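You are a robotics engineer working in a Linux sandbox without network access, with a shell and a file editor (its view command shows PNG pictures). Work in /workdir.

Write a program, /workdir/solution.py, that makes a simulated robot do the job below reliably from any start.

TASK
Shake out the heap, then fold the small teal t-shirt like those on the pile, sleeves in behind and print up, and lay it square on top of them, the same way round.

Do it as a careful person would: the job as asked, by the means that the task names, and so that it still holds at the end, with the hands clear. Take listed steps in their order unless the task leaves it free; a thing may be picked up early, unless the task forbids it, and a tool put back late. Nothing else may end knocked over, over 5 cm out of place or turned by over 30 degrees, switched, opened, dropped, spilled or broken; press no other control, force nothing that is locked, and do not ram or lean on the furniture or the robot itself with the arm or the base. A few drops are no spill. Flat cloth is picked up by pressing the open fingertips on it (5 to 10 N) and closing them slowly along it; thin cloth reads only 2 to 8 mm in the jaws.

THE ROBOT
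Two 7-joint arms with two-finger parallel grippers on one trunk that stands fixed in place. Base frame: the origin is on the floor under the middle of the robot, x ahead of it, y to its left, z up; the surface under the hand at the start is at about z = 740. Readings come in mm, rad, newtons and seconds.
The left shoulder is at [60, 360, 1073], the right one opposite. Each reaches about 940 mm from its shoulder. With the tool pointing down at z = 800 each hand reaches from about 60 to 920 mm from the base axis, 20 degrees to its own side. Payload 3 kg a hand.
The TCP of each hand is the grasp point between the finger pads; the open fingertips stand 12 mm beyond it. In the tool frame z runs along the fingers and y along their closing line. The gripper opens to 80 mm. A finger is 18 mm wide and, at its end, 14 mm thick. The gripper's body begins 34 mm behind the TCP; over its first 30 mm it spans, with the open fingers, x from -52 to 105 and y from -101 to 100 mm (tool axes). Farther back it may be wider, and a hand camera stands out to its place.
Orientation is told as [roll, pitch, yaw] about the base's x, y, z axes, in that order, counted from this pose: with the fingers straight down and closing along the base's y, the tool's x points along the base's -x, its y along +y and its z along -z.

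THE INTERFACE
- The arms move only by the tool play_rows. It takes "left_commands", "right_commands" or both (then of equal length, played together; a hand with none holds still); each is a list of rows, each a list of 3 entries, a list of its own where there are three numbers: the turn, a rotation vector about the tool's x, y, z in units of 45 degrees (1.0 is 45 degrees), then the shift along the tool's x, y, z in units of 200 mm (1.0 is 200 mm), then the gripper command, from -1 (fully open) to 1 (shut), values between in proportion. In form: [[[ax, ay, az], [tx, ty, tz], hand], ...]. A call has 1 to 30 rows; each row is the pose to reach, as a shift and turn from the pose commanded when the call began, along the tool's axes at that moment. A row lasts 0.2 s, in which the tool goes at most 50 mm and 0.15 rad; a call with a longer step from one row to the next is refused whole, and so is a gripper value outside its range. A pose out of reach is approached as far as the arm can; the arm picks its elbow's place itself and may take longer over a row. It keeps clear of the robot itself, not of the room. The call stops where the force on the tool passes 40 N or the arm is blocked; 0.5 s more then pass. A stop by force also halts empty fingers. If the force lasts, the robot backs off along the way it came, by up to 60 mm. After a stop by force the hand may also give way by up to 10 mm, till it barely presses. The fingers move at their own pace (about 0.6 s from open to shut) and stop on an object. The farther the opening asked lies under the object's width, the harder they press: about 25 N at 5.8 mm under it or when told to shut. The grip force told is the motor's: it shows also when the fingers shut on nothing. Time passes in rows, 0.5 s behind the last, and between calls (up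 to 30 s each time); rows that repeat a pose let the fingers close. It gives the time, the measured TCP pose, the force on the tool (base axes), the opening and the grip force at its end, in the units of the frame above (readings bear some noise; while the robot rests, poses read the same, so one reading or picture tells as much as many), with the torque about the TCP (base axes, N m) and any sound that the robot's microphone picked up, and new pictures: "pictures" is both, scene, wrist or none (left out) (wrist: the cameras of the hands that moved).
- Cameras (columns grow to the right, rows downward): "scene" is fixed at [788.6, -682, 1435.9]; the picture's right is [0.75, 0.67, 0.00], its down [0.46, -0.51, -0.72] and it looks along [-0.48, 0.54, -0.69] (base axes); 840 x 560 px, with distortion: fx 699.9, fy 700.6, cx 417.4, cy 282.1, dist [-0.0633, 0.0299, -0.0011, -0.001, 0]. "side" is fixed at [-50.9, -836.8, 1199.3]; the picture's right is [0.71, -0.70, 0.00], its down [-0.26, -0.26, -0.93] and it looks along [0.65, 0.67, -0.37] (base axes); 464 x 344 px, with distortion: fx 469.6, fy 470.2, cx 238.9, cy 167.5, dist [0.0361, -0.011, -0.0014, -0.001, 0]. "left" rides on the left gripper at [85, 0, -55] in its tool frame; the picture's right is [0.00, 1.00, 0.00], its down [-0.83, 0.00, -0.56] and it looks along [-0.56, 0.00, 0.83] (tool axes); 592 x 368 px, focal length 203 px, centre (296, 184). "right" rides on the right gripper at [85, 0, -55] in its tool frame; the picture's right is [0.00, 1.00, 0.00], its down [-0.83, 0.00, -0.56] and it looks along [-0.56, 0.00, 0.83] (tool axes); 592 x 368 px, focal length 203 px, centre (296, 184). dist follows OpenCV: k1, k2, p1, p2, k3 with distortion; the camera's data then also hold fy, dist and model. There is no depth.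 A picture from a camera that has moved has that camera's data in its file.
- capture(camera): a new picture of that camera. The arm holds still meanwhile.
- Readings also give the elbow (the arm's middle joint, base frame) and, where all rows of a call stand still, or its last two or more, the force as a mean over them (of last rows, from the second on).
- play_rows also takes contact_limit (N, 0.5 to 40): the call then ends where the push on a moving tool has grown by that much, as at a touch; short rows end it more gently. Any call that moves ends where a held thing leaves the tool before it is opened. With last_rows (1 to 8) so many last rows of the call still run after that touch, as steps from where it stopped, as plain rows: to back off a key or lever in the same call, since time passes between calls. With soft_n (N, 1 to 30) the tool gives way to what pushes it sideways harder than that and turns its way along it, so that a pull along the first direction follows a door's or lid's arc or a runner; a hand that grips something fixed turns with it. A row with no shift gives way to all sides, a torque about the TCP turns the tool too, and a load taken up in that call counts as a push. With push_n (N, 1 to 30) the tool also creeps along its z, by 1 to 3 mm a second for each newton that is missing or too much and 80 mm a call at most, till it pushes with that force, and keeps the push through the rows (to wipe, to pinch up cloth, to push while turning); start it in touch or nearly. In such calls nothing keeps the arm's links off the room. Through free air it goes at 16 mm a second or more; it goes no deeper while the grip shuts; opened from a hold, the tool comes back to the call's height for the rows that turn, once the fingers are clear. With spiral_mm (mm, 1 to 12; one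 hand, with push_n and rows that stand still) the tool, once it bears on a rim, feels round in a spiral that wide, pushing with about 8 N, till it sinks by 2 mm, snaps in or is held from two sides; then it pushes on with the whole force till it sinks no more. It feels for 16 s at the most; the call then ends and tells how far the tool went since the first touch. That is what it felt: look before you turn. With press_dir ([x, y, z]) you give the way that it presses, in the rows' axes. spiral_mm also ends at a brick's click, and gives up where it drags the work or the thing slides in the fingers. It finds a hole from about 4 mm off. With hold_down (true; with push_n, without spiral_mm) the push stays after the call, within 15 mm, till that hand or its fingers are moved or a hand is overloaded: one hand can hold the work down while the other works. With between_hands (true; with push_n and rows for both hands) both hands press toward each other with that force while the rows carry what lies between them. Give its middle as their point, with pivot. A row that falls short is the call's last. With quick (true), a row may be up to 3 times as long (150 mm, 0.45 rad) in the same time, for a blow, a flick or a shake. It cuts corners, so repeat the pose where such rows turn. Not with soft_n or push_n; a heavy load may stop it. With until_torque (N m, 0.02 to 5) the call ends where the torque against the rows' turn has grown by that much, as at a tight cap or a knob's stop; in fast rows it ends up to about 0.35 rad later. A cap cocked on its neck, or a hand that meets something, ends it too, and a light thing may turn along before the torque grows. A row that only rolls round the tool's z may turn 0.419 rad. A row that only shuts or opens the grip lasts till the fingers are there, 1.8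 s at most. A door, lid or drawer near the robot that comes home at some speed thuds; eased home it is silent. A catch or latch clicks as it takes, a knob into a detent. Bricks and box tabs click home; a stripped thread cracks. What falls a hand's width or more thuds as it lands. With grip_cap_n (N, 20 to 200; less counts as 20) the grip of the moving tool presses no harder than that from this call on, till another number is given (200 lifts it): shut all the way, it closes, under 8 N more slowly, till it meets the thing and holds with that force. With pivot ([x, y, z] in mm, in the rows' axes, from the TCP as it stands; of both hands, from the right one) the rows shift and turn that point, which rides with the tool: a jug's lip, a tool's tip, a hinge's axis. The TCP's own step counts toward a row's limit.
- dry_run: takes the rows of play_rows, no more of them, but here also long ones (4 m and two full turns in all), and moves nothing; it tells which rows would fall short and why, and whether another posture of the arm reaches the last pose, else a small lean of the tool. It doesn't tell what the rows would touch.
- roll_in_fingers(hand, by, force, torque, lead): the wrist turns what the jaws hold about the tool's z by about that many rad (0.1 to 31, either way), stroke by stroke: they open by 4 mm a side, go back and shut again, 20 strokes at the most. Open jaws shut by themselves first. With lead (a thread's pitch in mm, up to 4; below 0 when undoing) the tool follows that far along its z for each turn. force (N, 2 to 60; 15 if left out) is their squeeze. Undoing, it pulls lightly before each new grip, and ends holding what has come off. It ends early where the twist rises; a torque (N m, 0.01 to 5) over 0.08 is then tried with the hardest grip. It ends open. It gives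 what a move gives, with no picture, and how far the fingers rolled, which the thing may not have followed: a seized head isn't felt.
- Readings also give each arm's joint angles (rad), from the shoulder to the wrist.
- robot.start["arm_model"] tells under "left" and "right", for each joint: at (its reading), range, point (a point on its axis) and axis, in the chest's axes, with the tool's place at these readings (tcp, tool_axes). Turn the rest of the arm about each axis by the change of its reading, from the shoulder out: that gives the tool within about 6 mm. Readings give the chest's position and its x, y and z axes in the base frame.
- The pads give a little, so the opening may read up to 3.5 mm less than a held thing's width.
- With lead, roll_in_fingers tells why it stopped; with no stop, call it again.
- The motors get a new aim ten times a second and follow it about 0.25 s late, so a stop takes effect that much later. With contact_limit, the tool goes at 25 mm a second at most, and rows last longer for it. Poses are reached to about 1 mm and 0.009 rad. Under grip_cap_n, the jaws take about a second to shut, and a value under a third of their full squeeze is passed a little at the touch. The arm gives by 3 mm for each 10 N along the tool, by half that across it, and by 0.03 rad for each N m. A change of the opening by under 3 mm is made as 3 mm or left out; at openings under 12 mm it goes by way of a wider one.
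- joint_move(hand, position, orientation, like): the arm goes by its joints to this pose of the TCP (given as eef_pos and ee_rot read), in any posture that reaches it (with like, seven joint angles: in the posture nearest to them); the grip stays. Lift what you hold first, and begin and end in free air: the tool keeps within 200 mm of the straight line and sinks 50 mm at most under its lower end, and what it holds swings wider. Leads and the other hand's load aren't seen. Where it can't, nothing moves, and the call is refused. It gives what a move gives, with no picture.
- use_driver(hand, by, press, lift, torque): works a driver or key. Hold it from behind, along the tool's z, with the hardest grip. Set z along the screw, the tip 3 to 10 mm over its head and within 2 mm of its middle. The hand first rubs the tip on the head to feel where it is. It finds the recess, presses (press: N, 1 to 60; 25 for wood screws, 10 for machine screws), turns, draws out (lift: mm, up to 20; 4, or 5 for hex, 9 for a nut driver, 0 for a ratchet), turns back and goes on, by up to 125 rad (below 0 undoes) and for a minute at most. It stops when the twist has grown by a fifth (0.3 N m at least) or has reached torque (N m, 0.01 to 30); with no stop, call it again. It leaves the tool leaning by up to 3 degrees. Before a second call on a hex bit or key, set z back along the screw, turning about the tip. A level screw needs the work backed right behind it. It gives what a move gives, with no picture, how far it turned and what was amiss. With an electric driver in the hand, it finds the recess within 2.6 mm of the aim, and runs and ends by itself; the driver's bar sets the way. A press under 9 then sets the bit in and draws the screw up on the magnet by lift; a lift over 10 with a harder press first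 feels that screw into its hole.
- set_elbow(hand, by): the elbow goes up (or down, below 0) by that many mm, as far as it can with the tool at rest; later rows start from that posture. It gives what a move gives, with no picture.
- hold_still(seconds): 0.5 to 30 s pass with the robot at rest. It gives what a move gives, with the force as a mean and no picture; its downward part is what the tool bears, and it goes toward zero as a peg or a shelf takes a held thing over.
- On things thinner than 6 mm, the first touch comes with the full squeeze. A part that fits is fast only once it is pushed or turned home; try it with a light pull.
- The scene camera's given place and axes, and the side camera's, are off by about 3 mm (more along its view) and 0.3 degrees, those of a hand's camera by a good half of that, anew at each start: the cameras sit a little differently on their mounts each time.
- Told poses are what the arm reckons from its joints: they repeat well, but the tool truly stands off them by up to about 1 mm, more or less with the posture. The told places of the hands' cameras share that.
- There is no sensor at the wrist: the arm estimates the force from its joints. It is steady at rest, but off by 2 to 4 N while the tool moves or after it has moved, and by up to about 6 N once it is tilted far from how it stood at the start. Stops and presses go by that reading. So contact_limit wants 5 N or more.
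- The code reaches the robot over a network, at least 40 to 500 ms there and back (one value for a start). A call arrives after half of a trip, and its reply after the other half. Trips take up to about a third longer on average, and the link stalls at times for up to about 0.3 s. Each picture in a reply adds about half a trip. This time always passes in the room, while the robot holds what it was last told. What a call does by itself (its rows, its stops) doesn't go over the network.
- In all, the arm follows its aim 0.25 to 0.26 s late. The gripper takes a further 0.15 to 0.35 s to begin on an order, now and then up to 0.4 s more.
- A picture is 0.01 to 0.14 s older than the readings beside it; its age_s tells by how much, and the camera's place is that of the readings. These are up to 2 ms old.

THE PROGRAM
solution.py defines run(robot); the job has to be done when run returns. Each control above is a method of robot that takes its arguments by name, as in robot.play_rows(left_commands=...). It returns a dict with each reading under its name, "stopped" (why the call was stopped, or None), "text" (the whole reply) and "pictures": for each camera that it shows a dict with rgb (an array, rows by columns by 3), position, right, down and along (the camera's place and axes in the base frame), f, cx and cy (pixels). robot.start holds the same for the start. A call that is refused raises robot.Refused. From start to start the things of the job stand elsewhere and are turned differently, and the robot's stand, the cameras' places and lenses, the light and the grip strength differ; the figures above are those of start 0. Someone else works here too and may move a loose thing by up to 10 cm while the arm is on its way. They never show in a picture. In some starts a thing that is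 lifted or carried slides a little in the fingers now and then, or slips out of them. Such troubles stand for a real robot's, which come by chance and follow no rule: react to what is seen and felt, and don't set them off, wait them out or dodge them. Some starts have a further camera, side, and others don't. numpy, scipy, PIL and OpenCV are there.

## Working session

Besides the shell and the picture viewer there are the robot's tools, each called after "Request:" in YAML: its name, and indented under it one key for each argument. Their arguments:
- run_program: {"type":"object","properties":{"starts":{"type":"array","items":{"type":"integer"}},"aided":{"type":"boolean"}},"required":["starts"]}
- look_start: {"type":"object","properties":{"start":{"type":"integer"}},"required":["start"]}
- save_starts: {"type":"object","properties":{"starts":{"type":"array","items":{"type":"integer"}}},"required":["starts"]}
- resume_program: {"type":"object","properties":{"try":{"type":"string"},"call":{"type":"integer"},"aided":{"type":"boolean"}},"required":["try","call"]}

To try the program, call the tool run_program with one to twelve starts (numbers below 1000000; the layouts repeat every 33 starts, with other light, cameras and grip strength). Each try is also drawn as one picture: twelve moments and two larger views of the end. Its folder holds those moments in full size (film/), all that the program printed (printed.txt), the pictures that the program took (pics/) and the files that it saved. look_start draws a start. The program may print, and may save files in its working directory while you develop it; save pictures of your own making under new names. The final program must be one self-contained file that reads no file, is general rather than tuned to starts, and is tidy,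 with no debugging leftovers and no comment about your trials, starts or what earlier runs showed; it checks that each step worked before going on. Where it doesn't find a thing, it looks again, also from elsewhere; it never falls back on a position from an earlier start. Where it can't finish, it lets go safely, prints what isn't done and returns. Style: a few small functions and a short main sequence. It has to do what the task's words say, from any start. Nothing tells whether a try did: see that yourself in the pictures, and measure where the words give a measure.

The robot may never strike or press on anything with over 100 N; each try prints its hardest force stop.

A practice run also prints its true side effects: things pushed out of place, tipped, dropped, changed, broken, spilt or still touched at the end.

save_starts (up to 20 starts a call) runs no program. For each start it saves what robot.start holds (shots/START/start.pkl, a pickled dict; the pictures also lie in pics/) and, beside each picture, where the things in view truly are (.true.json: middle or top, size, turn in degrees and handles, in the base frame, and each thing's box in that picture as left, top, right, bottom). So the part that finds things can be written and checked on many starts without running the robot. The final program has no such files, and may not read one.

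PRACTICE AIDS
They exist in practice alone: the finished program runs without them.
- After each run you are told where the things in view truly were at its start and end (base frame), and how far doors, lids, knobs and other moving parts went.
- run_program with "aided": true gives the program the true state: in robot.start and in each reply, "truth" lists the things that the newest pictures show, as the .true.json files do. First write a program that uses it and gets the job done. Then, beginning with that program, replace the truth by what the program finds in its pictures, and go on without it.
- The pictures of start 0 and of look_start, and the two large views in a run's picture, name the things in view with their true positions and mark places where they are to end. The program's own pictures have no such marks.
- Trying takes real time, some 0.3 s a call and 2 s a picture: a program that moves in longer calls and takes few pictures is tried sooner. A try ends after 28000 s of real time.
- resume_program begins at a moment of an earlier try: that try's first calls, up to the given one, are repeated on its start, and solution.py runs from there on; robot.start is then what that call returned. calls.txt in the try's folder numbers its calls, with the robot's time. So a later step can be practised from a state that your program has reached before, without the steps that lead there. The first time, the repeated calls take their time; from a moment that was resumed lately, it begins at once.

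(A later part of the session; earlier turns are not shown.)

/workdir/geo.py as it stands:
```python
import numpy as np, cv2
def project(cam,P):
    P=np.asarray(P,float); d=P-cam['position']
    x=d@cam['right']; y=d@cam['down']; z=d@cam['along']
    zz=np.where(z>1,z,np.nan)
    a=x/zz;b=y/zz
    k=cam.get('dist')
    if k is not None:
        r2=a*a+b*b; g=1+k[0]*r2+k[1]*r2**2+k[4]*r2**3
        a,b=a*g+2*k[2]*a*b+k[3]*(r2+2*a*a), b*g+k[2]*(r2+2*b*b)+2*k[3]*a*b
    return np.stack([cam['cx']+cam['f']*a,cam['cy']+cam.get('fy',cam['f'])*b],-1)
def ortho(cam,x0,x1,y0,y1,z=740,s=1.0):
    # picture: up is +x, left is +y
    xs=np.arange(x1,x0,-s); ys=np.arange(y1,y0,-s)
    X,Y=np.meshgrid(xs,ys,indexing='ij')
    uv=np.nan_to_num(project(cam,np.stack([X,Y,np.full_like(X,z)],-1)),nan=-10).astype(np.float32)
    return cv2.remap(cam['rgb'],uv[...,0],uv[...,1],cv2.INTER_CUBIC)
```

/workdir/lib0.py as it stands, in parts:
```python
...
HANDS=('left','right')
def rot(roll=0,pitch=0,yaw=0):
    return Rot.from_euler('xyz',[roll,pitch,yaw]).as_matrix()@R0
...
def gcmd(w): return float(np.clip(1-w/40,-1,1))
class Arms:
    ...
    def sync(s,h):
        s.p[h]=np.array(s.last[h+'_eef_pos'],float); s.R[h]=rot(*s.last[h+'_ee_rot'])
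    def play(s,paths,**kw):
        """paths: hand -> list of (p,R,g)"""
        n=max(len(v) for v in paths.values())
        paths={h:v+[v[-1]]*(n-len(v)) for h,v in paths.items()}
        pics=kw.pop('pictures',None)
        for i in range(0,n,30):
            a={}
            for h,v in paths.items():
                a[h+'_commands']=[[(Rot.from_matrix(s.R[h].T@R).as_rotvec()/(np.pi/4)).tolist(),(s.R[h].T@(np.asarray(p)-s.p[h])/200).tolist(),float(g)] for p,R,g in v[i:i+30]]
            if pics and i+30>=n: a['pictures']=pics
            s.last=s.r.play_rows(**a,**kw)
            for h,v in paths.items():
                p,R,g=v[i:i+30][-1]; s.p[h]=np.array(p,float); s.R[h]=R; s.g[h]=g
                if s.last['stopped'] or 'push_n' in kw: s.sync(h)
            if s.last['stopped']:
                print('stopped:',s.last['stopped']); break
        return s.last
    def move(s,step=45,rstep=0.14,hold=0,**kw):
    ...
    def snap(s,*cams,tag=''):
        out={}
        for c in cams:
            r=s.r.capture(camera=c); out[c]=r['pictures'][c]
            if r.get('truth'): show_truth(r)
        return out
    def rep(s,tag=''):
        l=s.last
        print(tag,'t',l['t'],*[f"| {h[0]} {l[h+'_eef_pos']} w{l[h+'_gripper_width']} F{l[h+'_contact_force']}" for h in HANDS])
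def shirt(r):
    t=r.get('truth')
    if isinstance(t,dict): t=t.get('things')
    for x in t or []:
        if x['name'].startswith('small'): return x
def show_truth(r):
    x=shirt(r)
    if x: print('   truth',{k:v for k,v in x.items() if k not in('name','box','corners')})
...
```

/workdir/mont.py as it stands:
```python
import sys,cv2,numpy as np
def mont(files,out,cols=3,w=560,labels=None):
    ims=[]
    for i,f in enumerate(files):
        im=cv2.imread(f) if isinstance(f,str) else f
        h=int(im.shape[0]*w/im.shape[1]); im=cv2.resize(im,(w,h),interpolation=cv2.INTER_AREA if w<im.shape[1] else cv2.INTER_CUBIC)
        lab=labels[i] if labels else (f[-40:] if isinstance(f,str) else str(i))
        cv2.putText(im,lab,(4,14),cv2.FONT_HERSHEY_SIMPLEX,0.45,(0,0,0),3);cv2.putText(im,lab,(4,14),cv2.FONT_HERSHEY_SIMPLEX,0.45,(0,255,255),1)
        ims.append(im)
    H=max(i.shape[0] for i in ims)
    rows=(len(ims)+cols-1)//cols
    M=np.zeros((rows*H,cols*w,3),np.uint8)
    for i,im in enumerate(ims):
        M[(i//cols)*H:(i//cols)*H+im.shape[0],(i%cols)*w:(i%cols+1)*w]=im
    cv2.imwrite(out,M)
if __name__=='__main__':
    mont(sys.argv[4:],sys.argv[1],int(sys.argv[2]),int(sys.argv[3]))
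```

View /workdir/tmp/a.png

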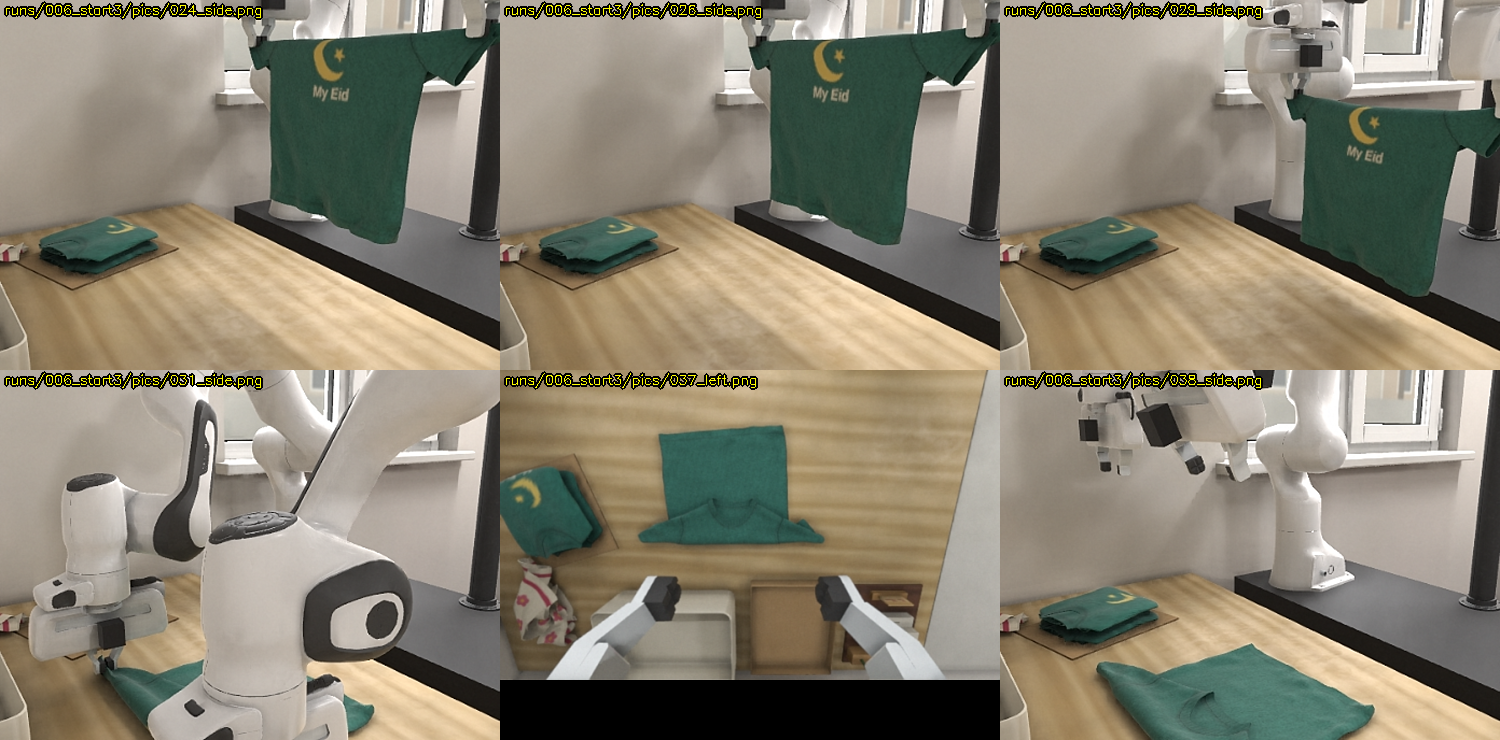

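```bash
cd /workdir; cat >> geo.py <<'E'
import json
def load(png):
    c=json.load(open(png[:-4]+'.json'))
    c={k:(np.array(v,float) if isinstance(v,list) else v) for k,v in c.items()}
    c['rgb']=cv2.imread(png)[...,::-1].copy(); return c
def gridded(cam,x0,x1,y0,y1,z=743,s=0.7,step=50,gain=1.0):
    o=ortho(cam,x0,x1,y0,y1,z,s)[...,::-1]; o=np.clip(o*gain,0,255).astype(np.uint8).copy()
    for x in range(int(np.ceil(x0/step))*step,int(x1),step):
        r=int((x1-x)/s); cv2.putText(o,str(x),(2,r+4),0,0.4,(0,0,255))
        for y in range(int(np.ceil(y0/step))*step,int(y1),step):
            cv2.circle(o,(int((y1-y)/s),r),1,(0,0,255),-1)
    for y in range(int(np.ceil(y0/step))*step,int(y1),step):
        cv2.putText(o,str(y),(int((y1-y)/s)-12,o.shape[0]-4),0,0.4,(0,0,255))
    return o
E
python3 - <<'E'
from geo import *
c=load('runs/006_start3/pics/037_left.png')
cv2.imwrite('tmp/a.png',gridded(c,320,700,-200,330,745,0.6,gain=1.3))
import pickle,glob
# table offsets from the edge between the two tables and the tray row
for s in range(33):
    st=pickle.load(open(f'shots/{s}/start.pkl','rb'))
    ims=[]
    wood=np.zeros((1300//4,1900//4),bool)
    for cam in st['pictures'].values():
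        o=ortho(cam,100,1400,-1100,800,740,4)
        hsv=cv2.cvtColor(o,cv2.COLOR_RGB2HSV)
        wood|=(hsv[...,0]>12)&(hsv[...,0]<30)&(hsv[...,1]>75)&(hsv[...,2]>60)
    wood=cv2.morphologyEx(wood.astype(np.uint8),cv2.MORPH_OPEN,np.ones((5,5)))
    r=np.where(wood.sum(1)>25)[0]; cc=np.where(wood.sum(0)>25)[0]
    print(s,'front',1400-4*r.max(),'back',1400-4*r.min(),'left',800-4*cc.min(),'right',800-4*cc.max())
E
```

```text
0 front 220 back 1076 left 208 right -1000
1 front 472 back 1320 left 560 right -648
2 front 336 back 1168 left 608 right -600
3 front 236 back 1044 left 604 right -592
4 front 380 back 1320 left 452 right -748
5 front 332 back 1152 left 404 right -792
6 front 232 back 1052 left 604 right -592
7 front 428 back 1272 left 600 right -608
8 front 216 back 1068 left 204 right -992
9 front 304 back 1100 left 240 right -704
10 front 292 back 1108 left 552 right -640
11 front 340 back 1164 left 604 right -596
12 front 328 back 1160 left 600 right -604
13 front 328 back 1156 left 604 right -596
14 front 284 back 1112 left 500 right -692
15 front 236 back 1076 left 212 right -1000
16 front 300 back 1332 left 452 right -740
17 front 244 back 1036 left 500 right -696
18 front 524 back 1380 left 604 right -596
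19 front 380 back 1212 left 552 right -644
20 front 384 back 1196 left 544 right -640
21 front 328 back 1148 left 600 right -596
22 front 224 back 1064 left 608 right -604
23 front 236 back 1064 left 500 right -692
24 front 380 back 1208 left 552 right -644
25 front 424 back 1268 left 504 right -692
26 front 284 back 1120 left 348 right -840
27 front 240 back 1060 left 584 right -592
28 front 336 back 1152 left 600 right -596
29 front 316 back 1104 left 536 right -644
30 front 240 back 1068 left 300 right -888
31 front 272 back 1112 left 504 right -692
32 front 324 back 1172 left 604 right -592
```

View /workdir/tmp/a.png

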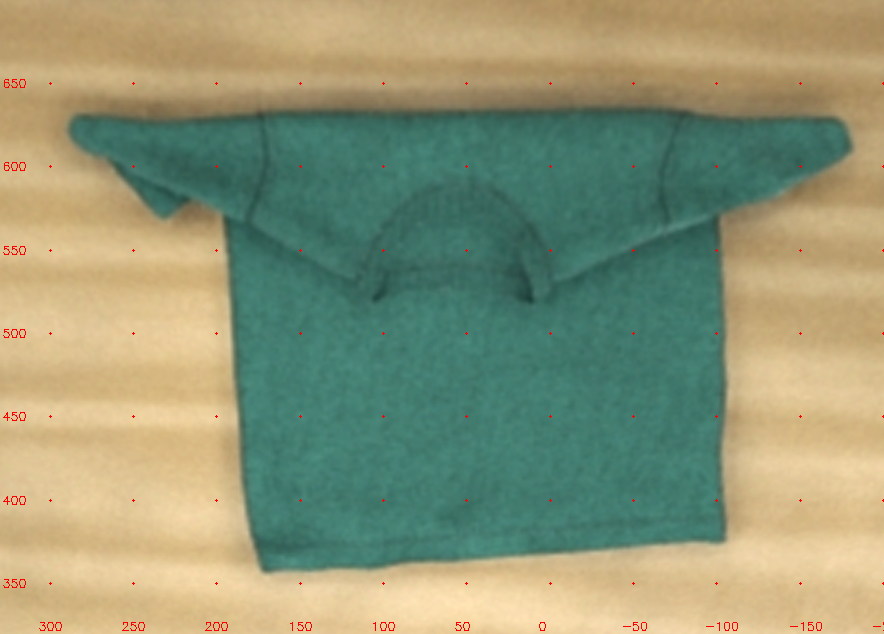

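```bash
cd /workdir; cat runs/006_start3/calls.txt | tail -4; cat >> lib0.py <<'E'
def T(A,tag=''):
    A.rep(tag)
def ctool(R,p,along,right=None):
    pass
def nip(A,t,z,w=40,n=3,hover=35):
    A.move(**{h:([p[0],p[1],z+hover],R,gcmd(w)) for h,(p,R) in t.items()})
    A.move(step=15,hold=1,**{h:([p[0],p[1],z],R) for h,(p,R) in t.items()}); A.rep('down')
    A.play({h:[(A.p[h],A.R[h],1)]*2 for h in t}); A.rep('nip')
def arc(p0,p1,H,R0_,R1_,n=10,g=1):
    rv=Rot.from_matrix(R0_.T@R1_).as_rotvec(); out=[]
    p0=np.array(p0,float);p1=np.array(p1,float)
    for k in range(1,n+1):
        a=np.pi*k/n; u=(1-np.cos(a))/2
        out.append((p0+(p1-p0)*u+[0,0,H*np.sin(a)],R0_@Rot.from_rotvec(rv*k/n).as_matrix(),g))
    return out
E
cat > exp.py <<'E'
def run(robot):
    A=Arms(robot); A.t0=time.time()
    RL=rot(0,0,-np.pi/2); RR=rot(0,0,np.pi/2)
    A.move(left=([540,100,900],RL),right=([540,-190,850],RR)); A.snap('right')
    nip(A,{'left':([532,105],RL)},758,w=44); A.snap('left','right')
    A.move(left=([545,105,810],RL),step=25); A.rep(); A.snap('left','right')
    A.move(left=([620,105,850],RL),step=35); A.move(left=([690,105,800],RL),step=35); A.snap('right')
    A.move(left=([720,105,770],RL),step=35); A.move(left=(None,None,gcmd(30)),hold=1)
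    A.move(left=([700,105,860],RL));
    A.move(left=([560,100,1050],rot(0,0.4,0),-1),right=([520,-330,1050],rot(),-1),step=45); A.snap('left','side'); T(A,'')
E
cat lib0.py exp.py > solution.py
```

```text
27 45.4 s play_rows
28 48.9 s play_rows
29 49.2 s capture
30 49.7 s capture
```

Request:
resume_program:
  try: "006_start3"
  call: 30
  aided: true

```text
start 3: the program ran to its end; ended at 75 s after 19 calls; force stops 0; side effects: none; picture: runs/007_start3/film.png
truly, at the start (base frame, mm): small teal t-shirt middle [492.0, -82.0, 774.0], its own corners (two of the hem, then the upper outer ends) [[594.0, -73.0, 743.0], [504.0, -48.0, 741.0], [441.0, 4.0, 744.0], [503.0, -183.0, 741.0]], the middle of its top edge [391.0, -100.0, 751.0], 23% lying open; folded teal t-shirt middle [557.0, -368.0, 774.0], turned -72.0 degrees; folded teal t-shirt middle [560.0, -358.0, 754.0], turned -75.0 degrees; shirt board middle [560.0, -363.0, 742.0], turned -73.0 degrees; gift tray middle [872.0, 215.0, 755.0], turned -90.0 degrees; wooden greeting tag middle [774.0, 465.0, 769.0], turned -90.0 degrees; cream basket middle [882.0, -95.0, 785.0], turned -90.0 degrees
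truly, at the end (base frame, mm): small teal t-shirt middle [560.0, 53.0, 745.0], its own corners (two of the hem, then the upper outer ends) [[380.0, -102.0, 742.0], [364.0, 174.0, 746.0], [649.0, 275.0, 750.0], [582.0, -125.0, 742.0]], the middle of its top edge [672.0, 89.0, 758.0], 84% lying open; folded teal t-shirt middle [557.0, -368.0, 774.0], turned -72.0 degrees; folded teal t-shirt middle [560.0, -358.0, 754.0], turned -75.0 degrees; shirt board middle [560.0, -363.0, 742.0], turned -73.0 degrees; flowered tea towel middle [804.0, -440.0, 761.0], its own corners [[924.0, -444.0, 741.0], [842.0, -389.0, 741.0], [688.0, -489.0, 741.0], [772.0, -387.0, 768.0]], 17% lying open
   truth {'centre': [541.0, 50.0, 746.0], 'top_z': 763.0, 'own_corners': [[379.0, -101.0, 742.0], [362.0, 173.0, 747.0], [609.0, 278.0, 748.0], [610.0, -156.0, 746.0]], 'lies_open': 0.71, 'neck': [528.0, 61.0, 746.0]}
down t 57.5 | l [531.5, 105.1, 758.8] w43.7 F[-1.6, 0.2, -0.7] | r [540.3, -189.9, 850.7] w79.5 F[0.0, -1.6, 1.1]
nip t 59.7 | l [532.0, 105.1, 759.2] w2.2 F[-1.2, -0.1, -0.7] | r [540.3, -189.9, 850.7] w79.5 F[0.2, -1.6, 0.9]
   truth {'centre': [538.0, 50.0, 746.0], 'top_z': 764.0, 'own_corners': [[379.0, -101.0, 742.0], [362.0, 173.0, 746.0], [605.0, 276.0, 748.0], [611.0, -155.0, 746.0]], 'lies_open': 0.69, 'neck': [526.0, 62.0, 750.0]}
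   truth {'centre': [538.0, 50.0, 746.0], 'top_z': 764.0, 'own_corners': [[379.0, -101.0, 742.0], [362.0, 173.0, 746.0], [605.0, 276.0, 748.0], [611.0, -155.0, 746.0]], 'lies_open': 0.69, 'neck': [526.0, 62.0, 750.0]}
 t 62.1 | l [544.3, 105.0, 810.9] w2.2 F[-1.9, -0.3, -0.6] | r [540.4, -189.9, 850.6] w79.5 F[0.5, -1.3, 0.6]
   truth {'centre': [538.0, 50.0, 748.0], 'top_z': 813.0, 'own_corners': [[379.0, -101.0, 742.0], [362.0, 173.0, 746.0], [601.0, 276.0, 748.0], [611.0, -154.0, 746.0]], 'lies_open': 0.69, 'neck': [540.0, 62.0, 794.0]}
   truth {'centre': [538.0, 50.0, 748.0], 'top_z': 813.0, 'own_corners': [[379.0, -101.0, 742.0], [362.0, 173.0, 746.0], [601.0, 276.0, 748.0], [611.0, -154.0, 746.0]], 'lies_open': 0.69, 'neck': [540.0, 62.0, 794.0]}
   truth {'centre': [556.0, 52.0, 746.0], 'top_z': 803.0, 'own_corners': [[379.0, -101.0, 742.0], [362.0, 173.0, 746.0], [647.0, 276.0, 751.0], [590.0, -137.0, 743.0]], 'lies_open': 0.81, 'neck': [667.0, 71.0, 790.0]}
   truth {'centre': [560.0, 53.0, 745.0], 'top_z': 772.0, 'own_corners': [[380.0, -102.0, 742.0], [364.0, 174.0, 746.0], [649.0, 275.0, 750.0], [582.0, -125.0, 742.0]], 'lies_open': 0.84, 'neck': [672.0, 89.0, 758.0]}
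   truth {'centre': [560.0, 53.0, 745.0], 'top_z': 772.0, 'own_corners': [[380.0, -102.0, 742.0], [364.0, 174.0, 746.0], [649.0, 275.0, 750.0], [582.0, -125.0, 742.0]], 'lies_open': 0.84, 'neck': [672.0, 89.0, 758.0]}
 t 74.1 | l [560.2, 100.5, 1050.8] w80.1 F[-0.2, -1.0, -1.3] | r [520.1, -330.5, 1050.6] w79.5 F[0.7, -0.5, 0.9]
```

```bash
cd /workdir; python3 mont.py tmp/a.png 3 592 $(ls runs/007_start3/pics/*.png | tail -8 | head -7 | sed -n '1p;2p;4p;5p;6p;7p')
```

```text
(no output)
```

View /workdir/tmp/a.png

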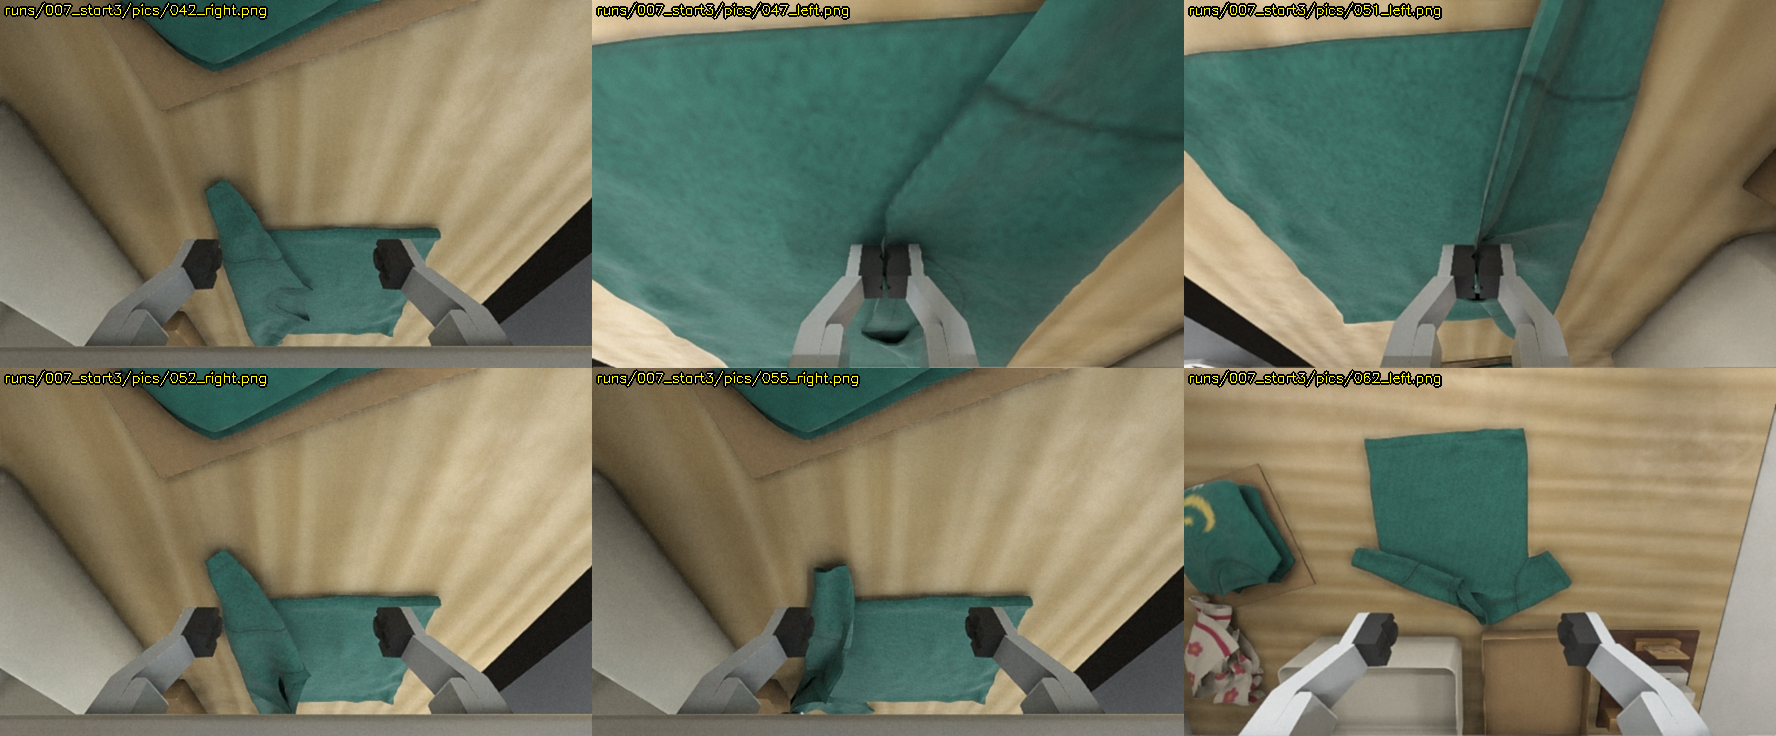

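```bash
cd /workdir; cat > exp.py <<'E'
def look(A):
    A.move(left=([520,80,1000],rot(0,0.4,0),-1),right=([520,-250,950],rot(),-1),step=45,pictures='wrist'); T(A,'look'); show_truth(A.last)
    return np.array(shirt(A.last)['own_corners'],float)
def release(A,hs,w=30,up=70):
    A.play({h:[(A.p[h],A.R[h],gcmd(w))]*2+[(A.p[h]+[0,0,up/2],A.R[h],gcmd(w)),(A.p[h]+[0,0,up],A.R[h],gcmd(w))] for h in hs})
def run(robot):
    A=Arms(robot); A.t0=time.time()
    RL=rot(0,0,-np.pi/2); RR=rot(0,0,np.pi/2)
    nip(A,{'left':([552,150],RL),'right':([552,-45],RR)},759,w=44)
    A.play({'left':arc([552,150,759],[722,150,765],70,RL,RL,7),'right':arc([552,-45,759],[722,-45,765],70,RR,RR,7)})
    release(A,HANDS)
    oc=look(A)
    h0=(oc[0]+oc[1])[:2]/2; s0=(oc[2]+oc[3])[:2]/2
    u=(s0-h0)/np.linalg.norm(s0-h0); v=np.array([-u[1],u[0]]); ang=np.arctan2(u[1],u[0])
    for h,k,sg in(('left',2,1),('right',3,-1)):
        p=oc[k,:2]-u*26-v*sg*34
        d=(p-s0)@v*sg
        q=p-v*sg*(2*(d-87)-12)
        R=rot(0,0,ang)
        nip(A,{h:(p,R)},754,w=34)
        A.play({h:arc([*p,754],[*q,770],75,R,R,8)}); A.rep('over')
        release(A,[h])
        oc2=look(A)
E
cat lib0.py exp.py > solution.py
```

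```text
(no output)
```

Request:
resume_program:
  try: "006_start3"
  call: 30
  aided: true

```text
start 3: the program ran to its end; ended at 97 s after 18 calls; force stops 1, the hardest at 40 N; side effects: none; picture: runs/008_start3/film.png
truly, at the start (base frame, mm): small teal t-shirt middle [492.0, -82.0, 774.0], its own corners (two of the hem, then the upper outer ends) [[594.0, -73.0, 743.0], [504.0, -48.0, 741.0], [441.0, 4.0, 744.0], [503.0, -183.0, 741.0]], the middle of its top edge [391.0, -100.0, 751.0], 23% lying open; folded teal t-shirt middle [557.0, -368.0, 774.0], turned -72.0 degrees; folded teal t-shirt middle [560.0, -358.0, 754.0], turned -75.0 degrees; shirt board middle [560.0, -363.0, 742.0], turned -73.0 degrees; gift tray middle [872.0, 215.0, 755.0], turned -90.0 degrees; wooden greeting tag middle [774.0, 465.0, 769.0], turned -90.0 degrees; cream basket middle [882.0, -95.0, 785.0], turned -90.0 degrees
truly, at the end (base frame, mm): small teal t-shirt middle [588.0, 46.0, 745.0], its own corners (two of the hem, then the upper outer ends) [[406.0, -109.0, 742.0], [389.0, 170.0, 746.0], [674.0, 271.0, 751.0], [644.0, -115.0, 749.0]], the middle of its top edge [737.0, 58.0, 760.0], 91% lying open; folded teal t-shirt middle [557.0, -368.0, 774.0], turned -72.0 degrees; folded teal t-shirt middle [560.0, -358.0, 754.0], turned -75.0 degrees; shirt board middle [560.0, -363.0, 742.0], turned -73.0 degrees; cream basket middle [885.0, -94.0, 785.0], turned -90.0 degrees; flowered tea towel middle [804.0, -440.0, 761.0], its own corners [[924.0, -444.0, 741.0], [842.0, -389.0, 741.0], [688.0, -489.0, 741.0], [772.0, -387.0, 768.0]], 17% lying open
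down t 56.3 | l [551.3, 149.9, 758.8] w43.7 F[-0.8, -1.2, -2.1] | r [552.2, -45.0, 760.3] w43.7 F[0.2, -1.6, 0.9]
nip t 58.4 | l [551.2, 149.9, 759.2] w2.5 F[-0.9, -1.0, -1.8] | r [552.3, -45.0, 760.6] w2.5 F[1.9, -1.6, 2.2]
stopped: stopped in row 7 (right hand): the force on the tool passed its limit at 40 N (the readings are from after the stop); the commanded pose is now the measured one
look t 66.4 | l [518.7, 79.2, 1002.9] w80.1 F[-2.2, -1.2, -1.5] | r [519.6, -250.2, 949.0] w79.8 F[0.3, -0.8, 1.5]
   truth {'centre': [588.0, 50.0, 744.0], 'top_z': 784.0, 'own_corners': [[401.0, -101.0, 742.0], [385.0, 174.0, 746.0], [673.0, 273.0, 752.0], [680.0, -156.0, 751.0]], 'lies_open': 0.94, 'neck': [738.0, 64.0, 760.0]}
down t 71.3 | l [649.2, 235.9, 757.8] w34.2 F[0.1, -1.1, -2.2] | r [519.8, -250.0, 949.1] w79.8 F[0.7, -0.3, 0.7]
nip t 74.0 | l [649.4, 235.9, 757.7] w0.0 F[-0.5, -0.7, -1.3] | r [519.8, -250.1, 949.1] w79.8 F[0.6, -0.3, 0.7]
over t 77.3 | l [662.7, 63.1, 773.9] w0.0 F[1.4, 0.7, -1.4] | r [519.8, -250.0, 949.1] w79.8 F[1.0, -0.5, 0.9]
look t 81.7 | l [518.7, 80.7, 1003.1] w80.1 F[-0.7, 0.9, -2.0] | r [519.7, -250.1, 949.1] w79.8 F[0.8, -0.9, 0.1]
   truth {'centre': [588.0, 50.0, 744.0], 'top_z': 784.0, 'own_corners': [[401.0, -101.0, 742.0], [385.0, 174.0, 746.0], [674.0, 273.0, 751.0], [680.0, -156.0, 751.0]], 'lies_open': 0.94, 'neck': [738.0, 64.0, 760.0]}
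down t 85.7 | l [518.4, 80.8, 1003.3] w80.1 F[0.2, -0.1, -0.4] | r [651.1, -124.1, 755.2] w34.2 F[0.0, -0.9, 3.7]
nip t 87.8 | l [518.4, 80.7, 1003.2] w80.1 F[0.4, 0.0, -0.5] | r [651.2, -123.9, 755.3] w2.8 F[0.1, -0.9, 3.3]
over t 91.0 | l [518.4, 80.9, 1003.2] w80.1 F[0.4, -0.5, -0.9] | r [644.2, -37.0, 837.1] w2.8 F[1.3, -1.8, 0.2]
stopped: stopped in row 5 (right hand): the arm was blocked (forearm on something outside); the commanded pose is now the measured one
look t 96.2 | l [518.0, 78.4, 1003.3] w80.1 F[-2.7, 0.2, -0.9] | r [600.1, -141.0, 947.8] w79.8 F[-0.1, -0.7, 0.4]
   truth {'centre': [588.0, 46.0, 745.0], 'top_z': 784.0, 'own_corners': [[406.0, -109.0, 742.0], [389.0, 170.0, 746.0], [674.0, 271.0, 751.0], [644.0, -115.0, 749.0]], 'lies_open': 0.91, 'neck': [737.0, 58.0, 760.0]}
```

```bash
cd /workdir; ls runs/008_start3/film runs/008_start3/pics/*.png | tail -22; python3 mont.py tmp/a.png 3 592 $(ls runs/008_start3/pics/*left.png | tail -3 | sed -n '1p;3p') $(ls runs/008_start3/film/*.png | tail -2 | head -1)
```

```text
runs/008_start3/pics/041_side.png
runs/008_start3/pics/049_left.png
runs/008_start3/pics/049_right.png
runs/008_start3/pics/057_left.png
runs/008_start3/pics/057_right.png
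runs/008_start3/pics/065_left.png
runs/008_start3/pics/065_right.png

runs/008_start3/film:
00_49s.png
01_56s.png
02_56s.png
03_63s.png
04_70s.png
05_77s.png
06_77s.png
07_84s.png
08_91s.png
09_96s.png
10_96s.png
11_97s.png
```

View /workdir/tmp/a.png

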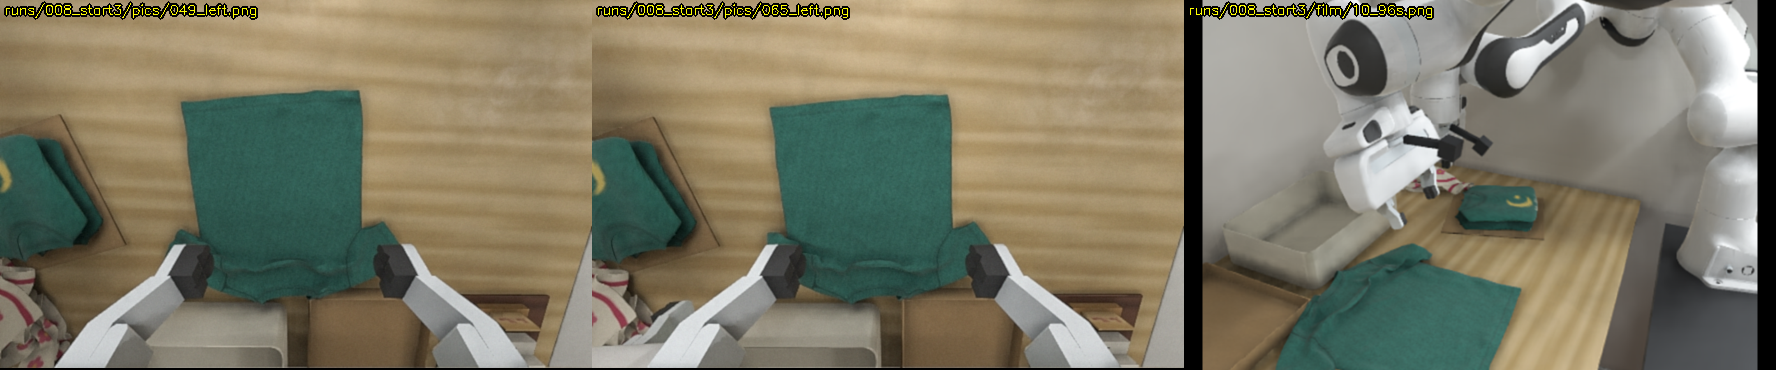

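```bash
cd /workdir; cat >> lib0.py <<'E'
def seg(a,b,step=45,rstep=0.14):
    (p0,Ra,_),(p1,Rb,g)=a,b
    p0=np.array(p0,float);p1=np.array(p1,float); rv=Rot.from_matrix(Ra.T@Rb).as_rotvec()
    n=max(1,int(np.ceil(np.linalg.norm(p1-p0)/step)),int(np.ceil(np.linalg.norm(rv)/rstep)))
    return n,p0,p1,Ra,rv,g
def go(A,*stages,**kw):
    """stages: dict hand->(p,R,w) (+ 'step'); played in as few calls as possible"""
    hs=[h for h in HANDS if any(h in s for s in stages)]
    cur={h:(A.p[h],A.R[h],A.g[h]) for h in hs}; paths={h:[] for h in hs}
    for s in stages:
        S={}
        for h in hs:
            p,R,w=(list(s.get(h,()))+[None]*3)[:3]
            t=(cur[h][0] if p is None else np.array(p,float),cur[h][1] if R is None else R,cur[h][2] if w is None else gcmd(w))
            S[h]=seg(cur[h],t,s.get('step',48)); cur[h]=t
        n=max(v[0] for v in S.values())
        for h,(_,p0,p1,Ra,rv,g) in S.items():
            paths[h]+=[(p0+(p1-p0)*k/n,Ra@Rot.from_rotvec(rv*k/n).as_matrix(),g) for k in range(1,n+1)]
    return A.play(paths,**kw)
PARK={'left':([380,400,1020],rot()),'right':([380,-380,1020],rot())}
def other(h): return 'left' if h=='right' else 'right'
def press_pinch(A,hs,force=6):
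    A.play({h:[(A.p[h],A.R[h],A.g[h])]*3+[(A.p[h],A.R[h],1)]*2 for h in hs},push_n=force); A.rep('pinch')
def arcs(t,H,n=7):
    out=[]
    for k in range(1,n+1):
        a=np.pi*k/n; u=(1-np.cos(a))/2
        out.append({h:(np.array(p0)+(np.array(p1)-p0)*u+[0,0,H*np.sin(a)],) for h,(p0,p1) in t.items()})
    return out
def up(A,hs,d): return {h:(A.p[h]+[0,0,d],) for h in hs}
def look(A,c,h='left',H=1080):
    go(A,{other(h):PARK[other(h)],h:([c[0]+15,c[1],H],rot(0,0.35,0),80)},{h:()})
    r=A.r.capture(camera=h); A.last=r
    for k in HANDS: A.sync(k)
    A.rep('look'); show_truth(r); s=shirt(r)
    return np.array(s['own_corners'],float),np.array(s['neck'],float)
E
cat > exp.py <<'E'
def run(robot):
    A=Arms(robot); front=330; yc=80
    s=shirt(robot.start); oc=np.array(s['own_corners'])[:,:2]; c=np.array(s['centre'])[:2]
    n=np.array(s['neck'])[:2]-c; a=np.arctan2(n[1],n[0])+2*np.pi-np.radians(190); M=np.array([[np.cos(a),-np.sin(a)],[np.sin(a),np.cos(a)]])
    L=oc[2]+M@np.array([8,-16]); Rr=oc[3]+M@np.array([15,20])
    RL=rot(0,0,-np.pi/2); RR=rot(0,0,np.pi/2); RL0=rot(0,0.25,-np.pi/2+a); RR0=rot(0,0.25,np.pi/2+a)
    go(A,{'left':([*L,900],RL0,34),'right':([*Rr,900],RR0,34)},{'left':([*L,780],),'right':([*Rr,780],)},{'left':([*L,760],),'right':([*Rr,760],),'step':12})
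    press_pinch(A,HANDS)
    two=lambda x,d,z:{'left':([x,yc+d,z],RL),'right':([x,yc-d,z],RR)}
    go(A,up(A,HANDS,160),two(front+100,170,1100),two(front+60,202,1100)); A.rep('hang')
    pl,pr=A.p['left'].copy(),A.p['right'].copy()
    seq=[(0,80),(0,-20),(0,80),(0,-20),(0,0)]
    A.play({'left':[(pl+[a,0,b],RL,1) for a,b in seq],'right':[(pr+[a,0,b],RR,1) for a,b in seq]},quick=True)
    go(A,two(front-10,200,1040),{},dict(two(front+275,200,768),step=40),{'left':(None,None,30),'right':(None,None,30)},two(front+275,210,840)); A.rep('laid')
    oc,nk=look(A,[front+150,yc])
    h0=(oc[0]+oc[1])[:2]/2; s0=(oc[2]+oc[3])[:2]/2
    v=(oc[2]-oc[3])[:2]; v/=np.linalg.norm(v); u=np.array([v[1],-v[0]]); ang=np.arctan2(u[1],u[0])
    P={h:nk[:2]+u*24+v*sg*97 for h,sg in(('left',1),('right',-1))}
    Rs={'left':rot(0,0.1,ang-np.pi/2),'right':rot(0,0.1,ang+np.pi/2)}
    go(A,{'left':([*P['left'],900],Rs['left'],44)},{h:([*P[h],800],Rs[h],44) for h in HANDS},{**{h:([*P[h],759],) for h in HANDS},'step':20},{},{h:(None,None,0) for h in HANDS}); A.rep('nip')
    go(A,*arcs({h:([*P[h],759],[*(P[h]+u*175),764]) for h in HANDS},60),{h:(None,None,30) for h in HANDS},{h:([*(P[h]+u*180),840],) for h in HANDS})
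    oc,nk=look(A,[front+190,yc])
E
cat lib0.py exp.py > solution.py
```

```text
(no output)
```

Request:
run_program:
  starts: [2]
  aided: true

```text
start 2: the program crashed; ended at 14 s after 7 calls; force stops 0; side effects: none; picture: runs/009_start2/film.png
truly, at the start (base frame, mm): small teal t-shirt middle [627.0, -49.0, 774.0], its own corners (two of the hem, then the upper outer ends) [[723.0, -16.0, 743.0], [631.0, -14.0, 741.0], [557.0, 23.0, 744.0], [661.0, -145.0, 741.0]], the middle of its top edge [532.0, -90.0, 751.0], 23% lying open; folded teal t-shirt middle [575.0, -331.0, 774.0], turned -109.0 degrees; folded teal t-shirt middle [579.0, -328.0, 754.0], turned -111.0 degrees; shirt board middle [581.0, -329.0, 742.0], turned -110.0 degrees
truly, at the end (base frame, mm): small teal t-shirt middle [627.0, -49.0, 774.0], its own corners (two of the hem, then the upper outer ends) [[723.0, -16.0, 743.0], [631.0, -14.0, 741.0], [557.0, 23.0, 744.0], [661.0, -145.0, 741.0]], the middle of its top edge [532.0, -90.0, 751.0], 23% lying open; folded teal t-shirt middle [575.0, -331.0, 774.0], turned -109.0 degrees; folded teal t-shirt middle [579.0, -328.0, 754.0], turned -111.0 degrees; shirt board middle [581.0, -329.0, 742.0], turned -110.0 degrees
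pinch t 5.3 | l [572.0, 39.2, 907.1] w0.0 F[-1.1, -0.2, -0.8] | r [656.8, -143.2, 917.4] w0.0 F[0.4, -1.6, -1.2]
hang t 7.0 | l [572.0, 38.9, 965.8] w0.0 F[-1.0, -0.5, -1.6] | r [656.3, -143.5, 997.4] w0.0 F[1.8, -0.5, -3.2]
laid t 11.2 | l [554.9, 22.8, 993.6] w0.0 F[0.1, -1.0, -1.0] | r [648.2, -126.6, 1069.4] w0.0 F[1.4, -2.0, -1.1]
Traceback (most recent call last):
  File "solution.py", line 131, in run
    oc,nk=look(A,[front+150,yc])
          ~~~~^^^^^^^^^^^^^^^^^^
  File "solution.py", line 114, in look
    for k in HANDS: A.sync(k)
                    ~~~~~~^^^
  File "solution.py", line 16, in sync
    s.p[h]=np.array(s.last[h+'_eef_pos'],float); s.R[h]=rot(*s.last[h+'_ee_rot'])
                    ~~~~~~^^^^^^^^^^^^^^
KeyError: 'left_eef_pos'
```

```bash
cd /workdir; head -12 runs/009_start2/printed.txt | cut -c1-300; cat runs/009_start2/calls.txt
```

```text
pinch t 5.3 | l [572.0, 39.2, 907.1] w0.0 F[-1.1, -0.2, -0.8] | r [656.8, -143.2, 917.4] w0.0 F[0.4, -1.6, -1.2]
hang t 7.0 | l [572.0, 38.9, 965.8] w0.0 F[-1.0, -0.5, -1.6] | r [656.3, -143.5, 997.4] w0.0 F[1.8, -0.5, -3.2]
laid t 11.2 | l [554.9, 22.8, 993.6] w0.0 F[0.1, -1.0, -1.0] | r [648.2, -126.6, 1069.4] w0.0 F[1.4, -2.0, -1.1]
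Traceback (most recent call last):
  File "solution.py", line 131, in run
    oc,nk=look(A,[front+150,yc])
          ~~~~^^^^^^^^^^^^^^^^^^
  File "solution.py", line 114, in look
1 3.3 s play_rows
2 5.3 s play_rows
3 7.0 s play_rows
4 9.6 s play_rows
5 11.2 s play_rows
6 13.7 s play_rows
7 13.9 s capture
```

View /workdir/runs/009_start2/film/05_7s.png

```text
The path /workdir/runs/009_start2/film/05_7s.png does not exist. Please provide a valid path.
```

```bash
cd /workdir; python3 - <<'E'
s=open('lib0.py').read()
s=s.replace("""                if s.last['stopped'] or 'push_n' in kw: s.sync(h)
""","""                if 'push_n' not in kw and np.linalg.norm(s.p[h]-s.last[h+'_eef_pos'])>8:
                    print('SHORT',h,s.p[h],{k:v for k,v in s.last.items() if k not in('pictures','truth','text')},s.last['text'][:500]); raise SystemExit
                if s.last['stopped'] or 'push_n' in kw: s.sync(h)
""")
s=s.replace("r=A.r.capture(camera=h); A.last=r","r=A.r.capture(camera=h)")
open('lib0.py','w').write(s)
s=open('exp.py').read()
s=s.replace("rot(0,0.25,","rot(0,-0.25,").replace("rot(0,0.1,","rot(0,-0.1,")
open('exp.py','w').write(s)
E
cat lib0.py exp.py > solution.py
```

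```text
(no output)
```

Request:
run_program:
  starts: [2]
  aided: true

```text
start 2: the program ran to its end; ended at 41 s after 11 calls; force stops 0; side effects: none; picture: runs/010_start2/film.png
truly, at the start (base frame, mm): small teal t-shirt middle [627.0, -49.0, 774.0], its own corners (two of the hem, then the upper outer ends) [[723.0, -16.0, 743.0], [631.0, -14.0, 741.0], [557.0, 23.0, 744.0], [661.0, -145.0, 741.0]], the middle of its top edge [532.0, -90.0, 751.0], 23% lying open; folded teal t-shirt middle [575.0, -331.0, 774.0], turned -109.0 degrees; folded teal t-shirt middle [579.0, -328.0, 754.0], turned -111.0 degrees; shirt board middle [581.0, -329.0, 742.0], turned -110.0 degrees
truly, at the end (base frame, mm): small teal t-shirt middle [577.0, 70.0, 744.0], its own corners (two of the hem, then the upper outer ends) [[382.0, -74.0, 742.0], [378.0, 210.0, 747.0], [675.0, 293.0, 745.0], [657.0, -142.0, 753.0]], the middle of its top edge [739.0, 73.0, 742.0], 97% lying open; folded teal t-shirt middle [575.0, -331.0, 774.0], turned -109.0 degrees; folded teal t-shirt middle [579.0, -328.0, 754.0], turned -111.0 degrees; shirt board middle [581.0, -329.0, 742.0], turned -110.0 degrees
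pinch t 10.7 | l [570.0, 7.9, 756.4] w3.7 F[-2.9, 0.3, 6.1] | r [672.4, -120.4, 757.3] w4.1 F[1.8, -1.1, 6.0]
hang t 14.0 | l [389.5, 280.7, 1096.2] w3.7 F[0.5, -2.1, -0.3] | r [390.3, -121.2, 1097.6] w4.1 F[0.6, 0.2, 0.3]
laid t 19.9 | l [604.3, 289.2, 835.9] w30.0 F[-0.9, 0.9, -2.0] | r [603.3, -131.1, 835.4] w30.0 F[1.8, -0.1, -2.3]
look t 23.1 | l [494.5, 79.1, 1076.8] w79.9 F[-2.1, -0.3, -2.1] | r [379.9, -379.8, 1018.0] w30.0 F[2.2, 0.0, -2.1]
   truth {'centre': [522.0, 68.0, 746.0], 'top_z': 766.0, 'own_corners': [[360.0, -85.0, 742.0], [341.0, 196.0, 748.0], [602.0, 300.0, 752.0], [584.0, -137.0, 744.0]], 'lies_open': 0.7, 'neck': [512.0, 80.0, 746.0]}
stopped: stopped in row 28 (left hand): the held thing left the tool; the commanded pose is now the measured one
nip t 30.3 | l [541.7, 175.7, 759.6] w2.2 F[-1.5, 0.2, -0.3] | r [534.3, -19.5, 758.7] w2.2 F[0.0, -2.5, 0.1]
look t 41.1 | l [535.3, 79.5, 1080.4] w79.9 F[-0.6, -0.4, -2.5] | r [380.1, -379.6, 1020.2] w30.3 F[1.0, -1.4, 0.1]
   truth {'centre': [577.0, 70.0, 744.0], 'top_z': 762.0, 'own_corners': [[382.0, -74.0, 742.0], [378.0, 210.0, 747.0], [675.0, 293.0, 745.0], [657.0, -142.0, 753.0]], 'lies_open': 0.97, 'neck': [739.0, 73.0, 742.0]}
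```

```bash
cd /workdir; cat runs/010_start2/calls.txt; cat > vo.py <<'E'
import sys,glob
from geo import *
from mont import mont
# usage: vo.py run x0 x1 y0 y1 idx...
d=glob.glob(f'runs/{sys.argv[1]}_*')[0]; box=list(map(float,sys.argv[2:6])); fs=sorted(f for f in glob.glob(d+'/pics/*.png') if f.endswith(('left.png','right.png')) and '000_' not in f)
sel=[fs[int(i)] for i in sys.argv[6:]] if sys.argv[6:] else fs
w=int((box[3]-box[2])/1.0)
mont([gridded(load(f),*box,744,1.0,gain=1.4) for f in sel],'tmp/a.png',min(len(sel),max(1,1700//w)),w,[f[-14:] for f in sel])
E
python3 vo.py 010 300 800 -200 350
```

```text
1 4.2 s play_rows
2 10.7 s play_rows
3 14.0 s play_rows
4 15.6 s play_rows
5 19.9 s play_rows
6 23.1 s play_rows
7 23.2 s capture
8 30.3 s play_rows
9 37.9 s play_rows
10 41.1 s play_rows
11 41.2 s capture
```

View /workdir/tmp/a.png

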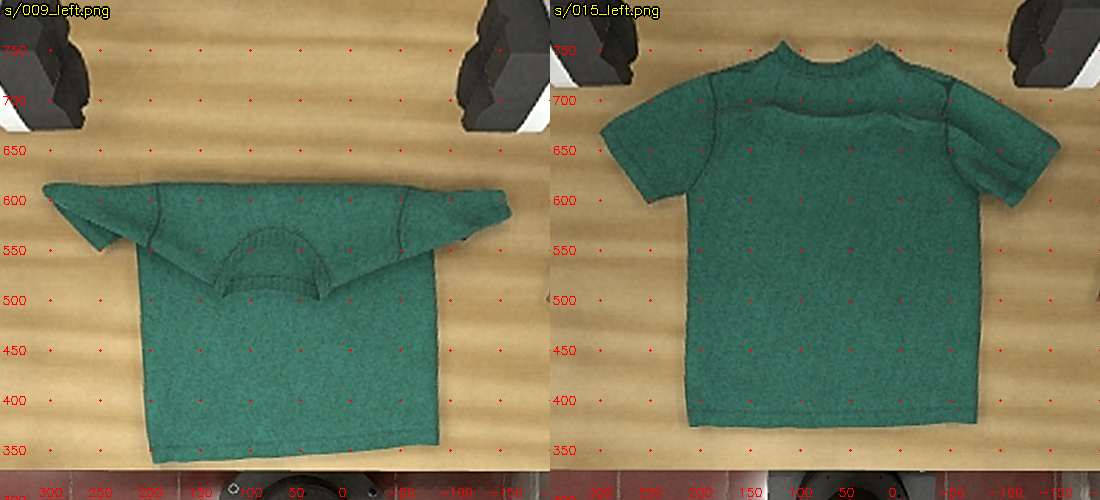

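```bash
cd /workdir; cat >> lib0.py <<'E'
def fold1(A,h,p,q,R,H,w=34,z=754,zq=768,R1=None):
    R1=R if R1 is None else R1
    go(A,{other(h):PARK[other(h)],h:([*p,800],R,w)},{h:([*p,z+8],)},{h:([*p,z],)},{},{h:(None,None,0)}); A.rep('nip')
    n=7 if H>40 else 5
    st=arcs({h:([*p,z],[*q,zq])},H,n)
    rv=Rot.from_matrix(R.T@R1).as_rotvec()
    for k,s in enumerate(st): s[h]=(s[h][0],R@Rot.from_rotvec(rv*(k+1)/n).as_matrix())
    go(A,*st,{},{h:(None,None,26)},{h:([*q,840],)})
E
cat > exp.py <<'E'
def run(robot):
    A=Arms(robot)
    W=lambda u,v: np.array([375+u,68+v])
    R=rot()
    fold1(A,'left',W(268,190),W(268,174-190+14),R,70)
    look(A,[520,68])
    fold1(A,'left',W(22,127),W(22,160-127+8),R,25,w=30,zq=764)
    look(A,[520,68])
    fold1(A,'right',W(22,-127),W(22,-160+127-8),R,25,w=30,zq=764)
    look(A,[520,68],'right')
    fold1(A,'right',W(262,-190),W(268,-174+190-14),R,70,zq=774)
    look(A,[520,68],'right')
E
cat lib0.py exp.py > solution.py
```

```text
(no output)
```

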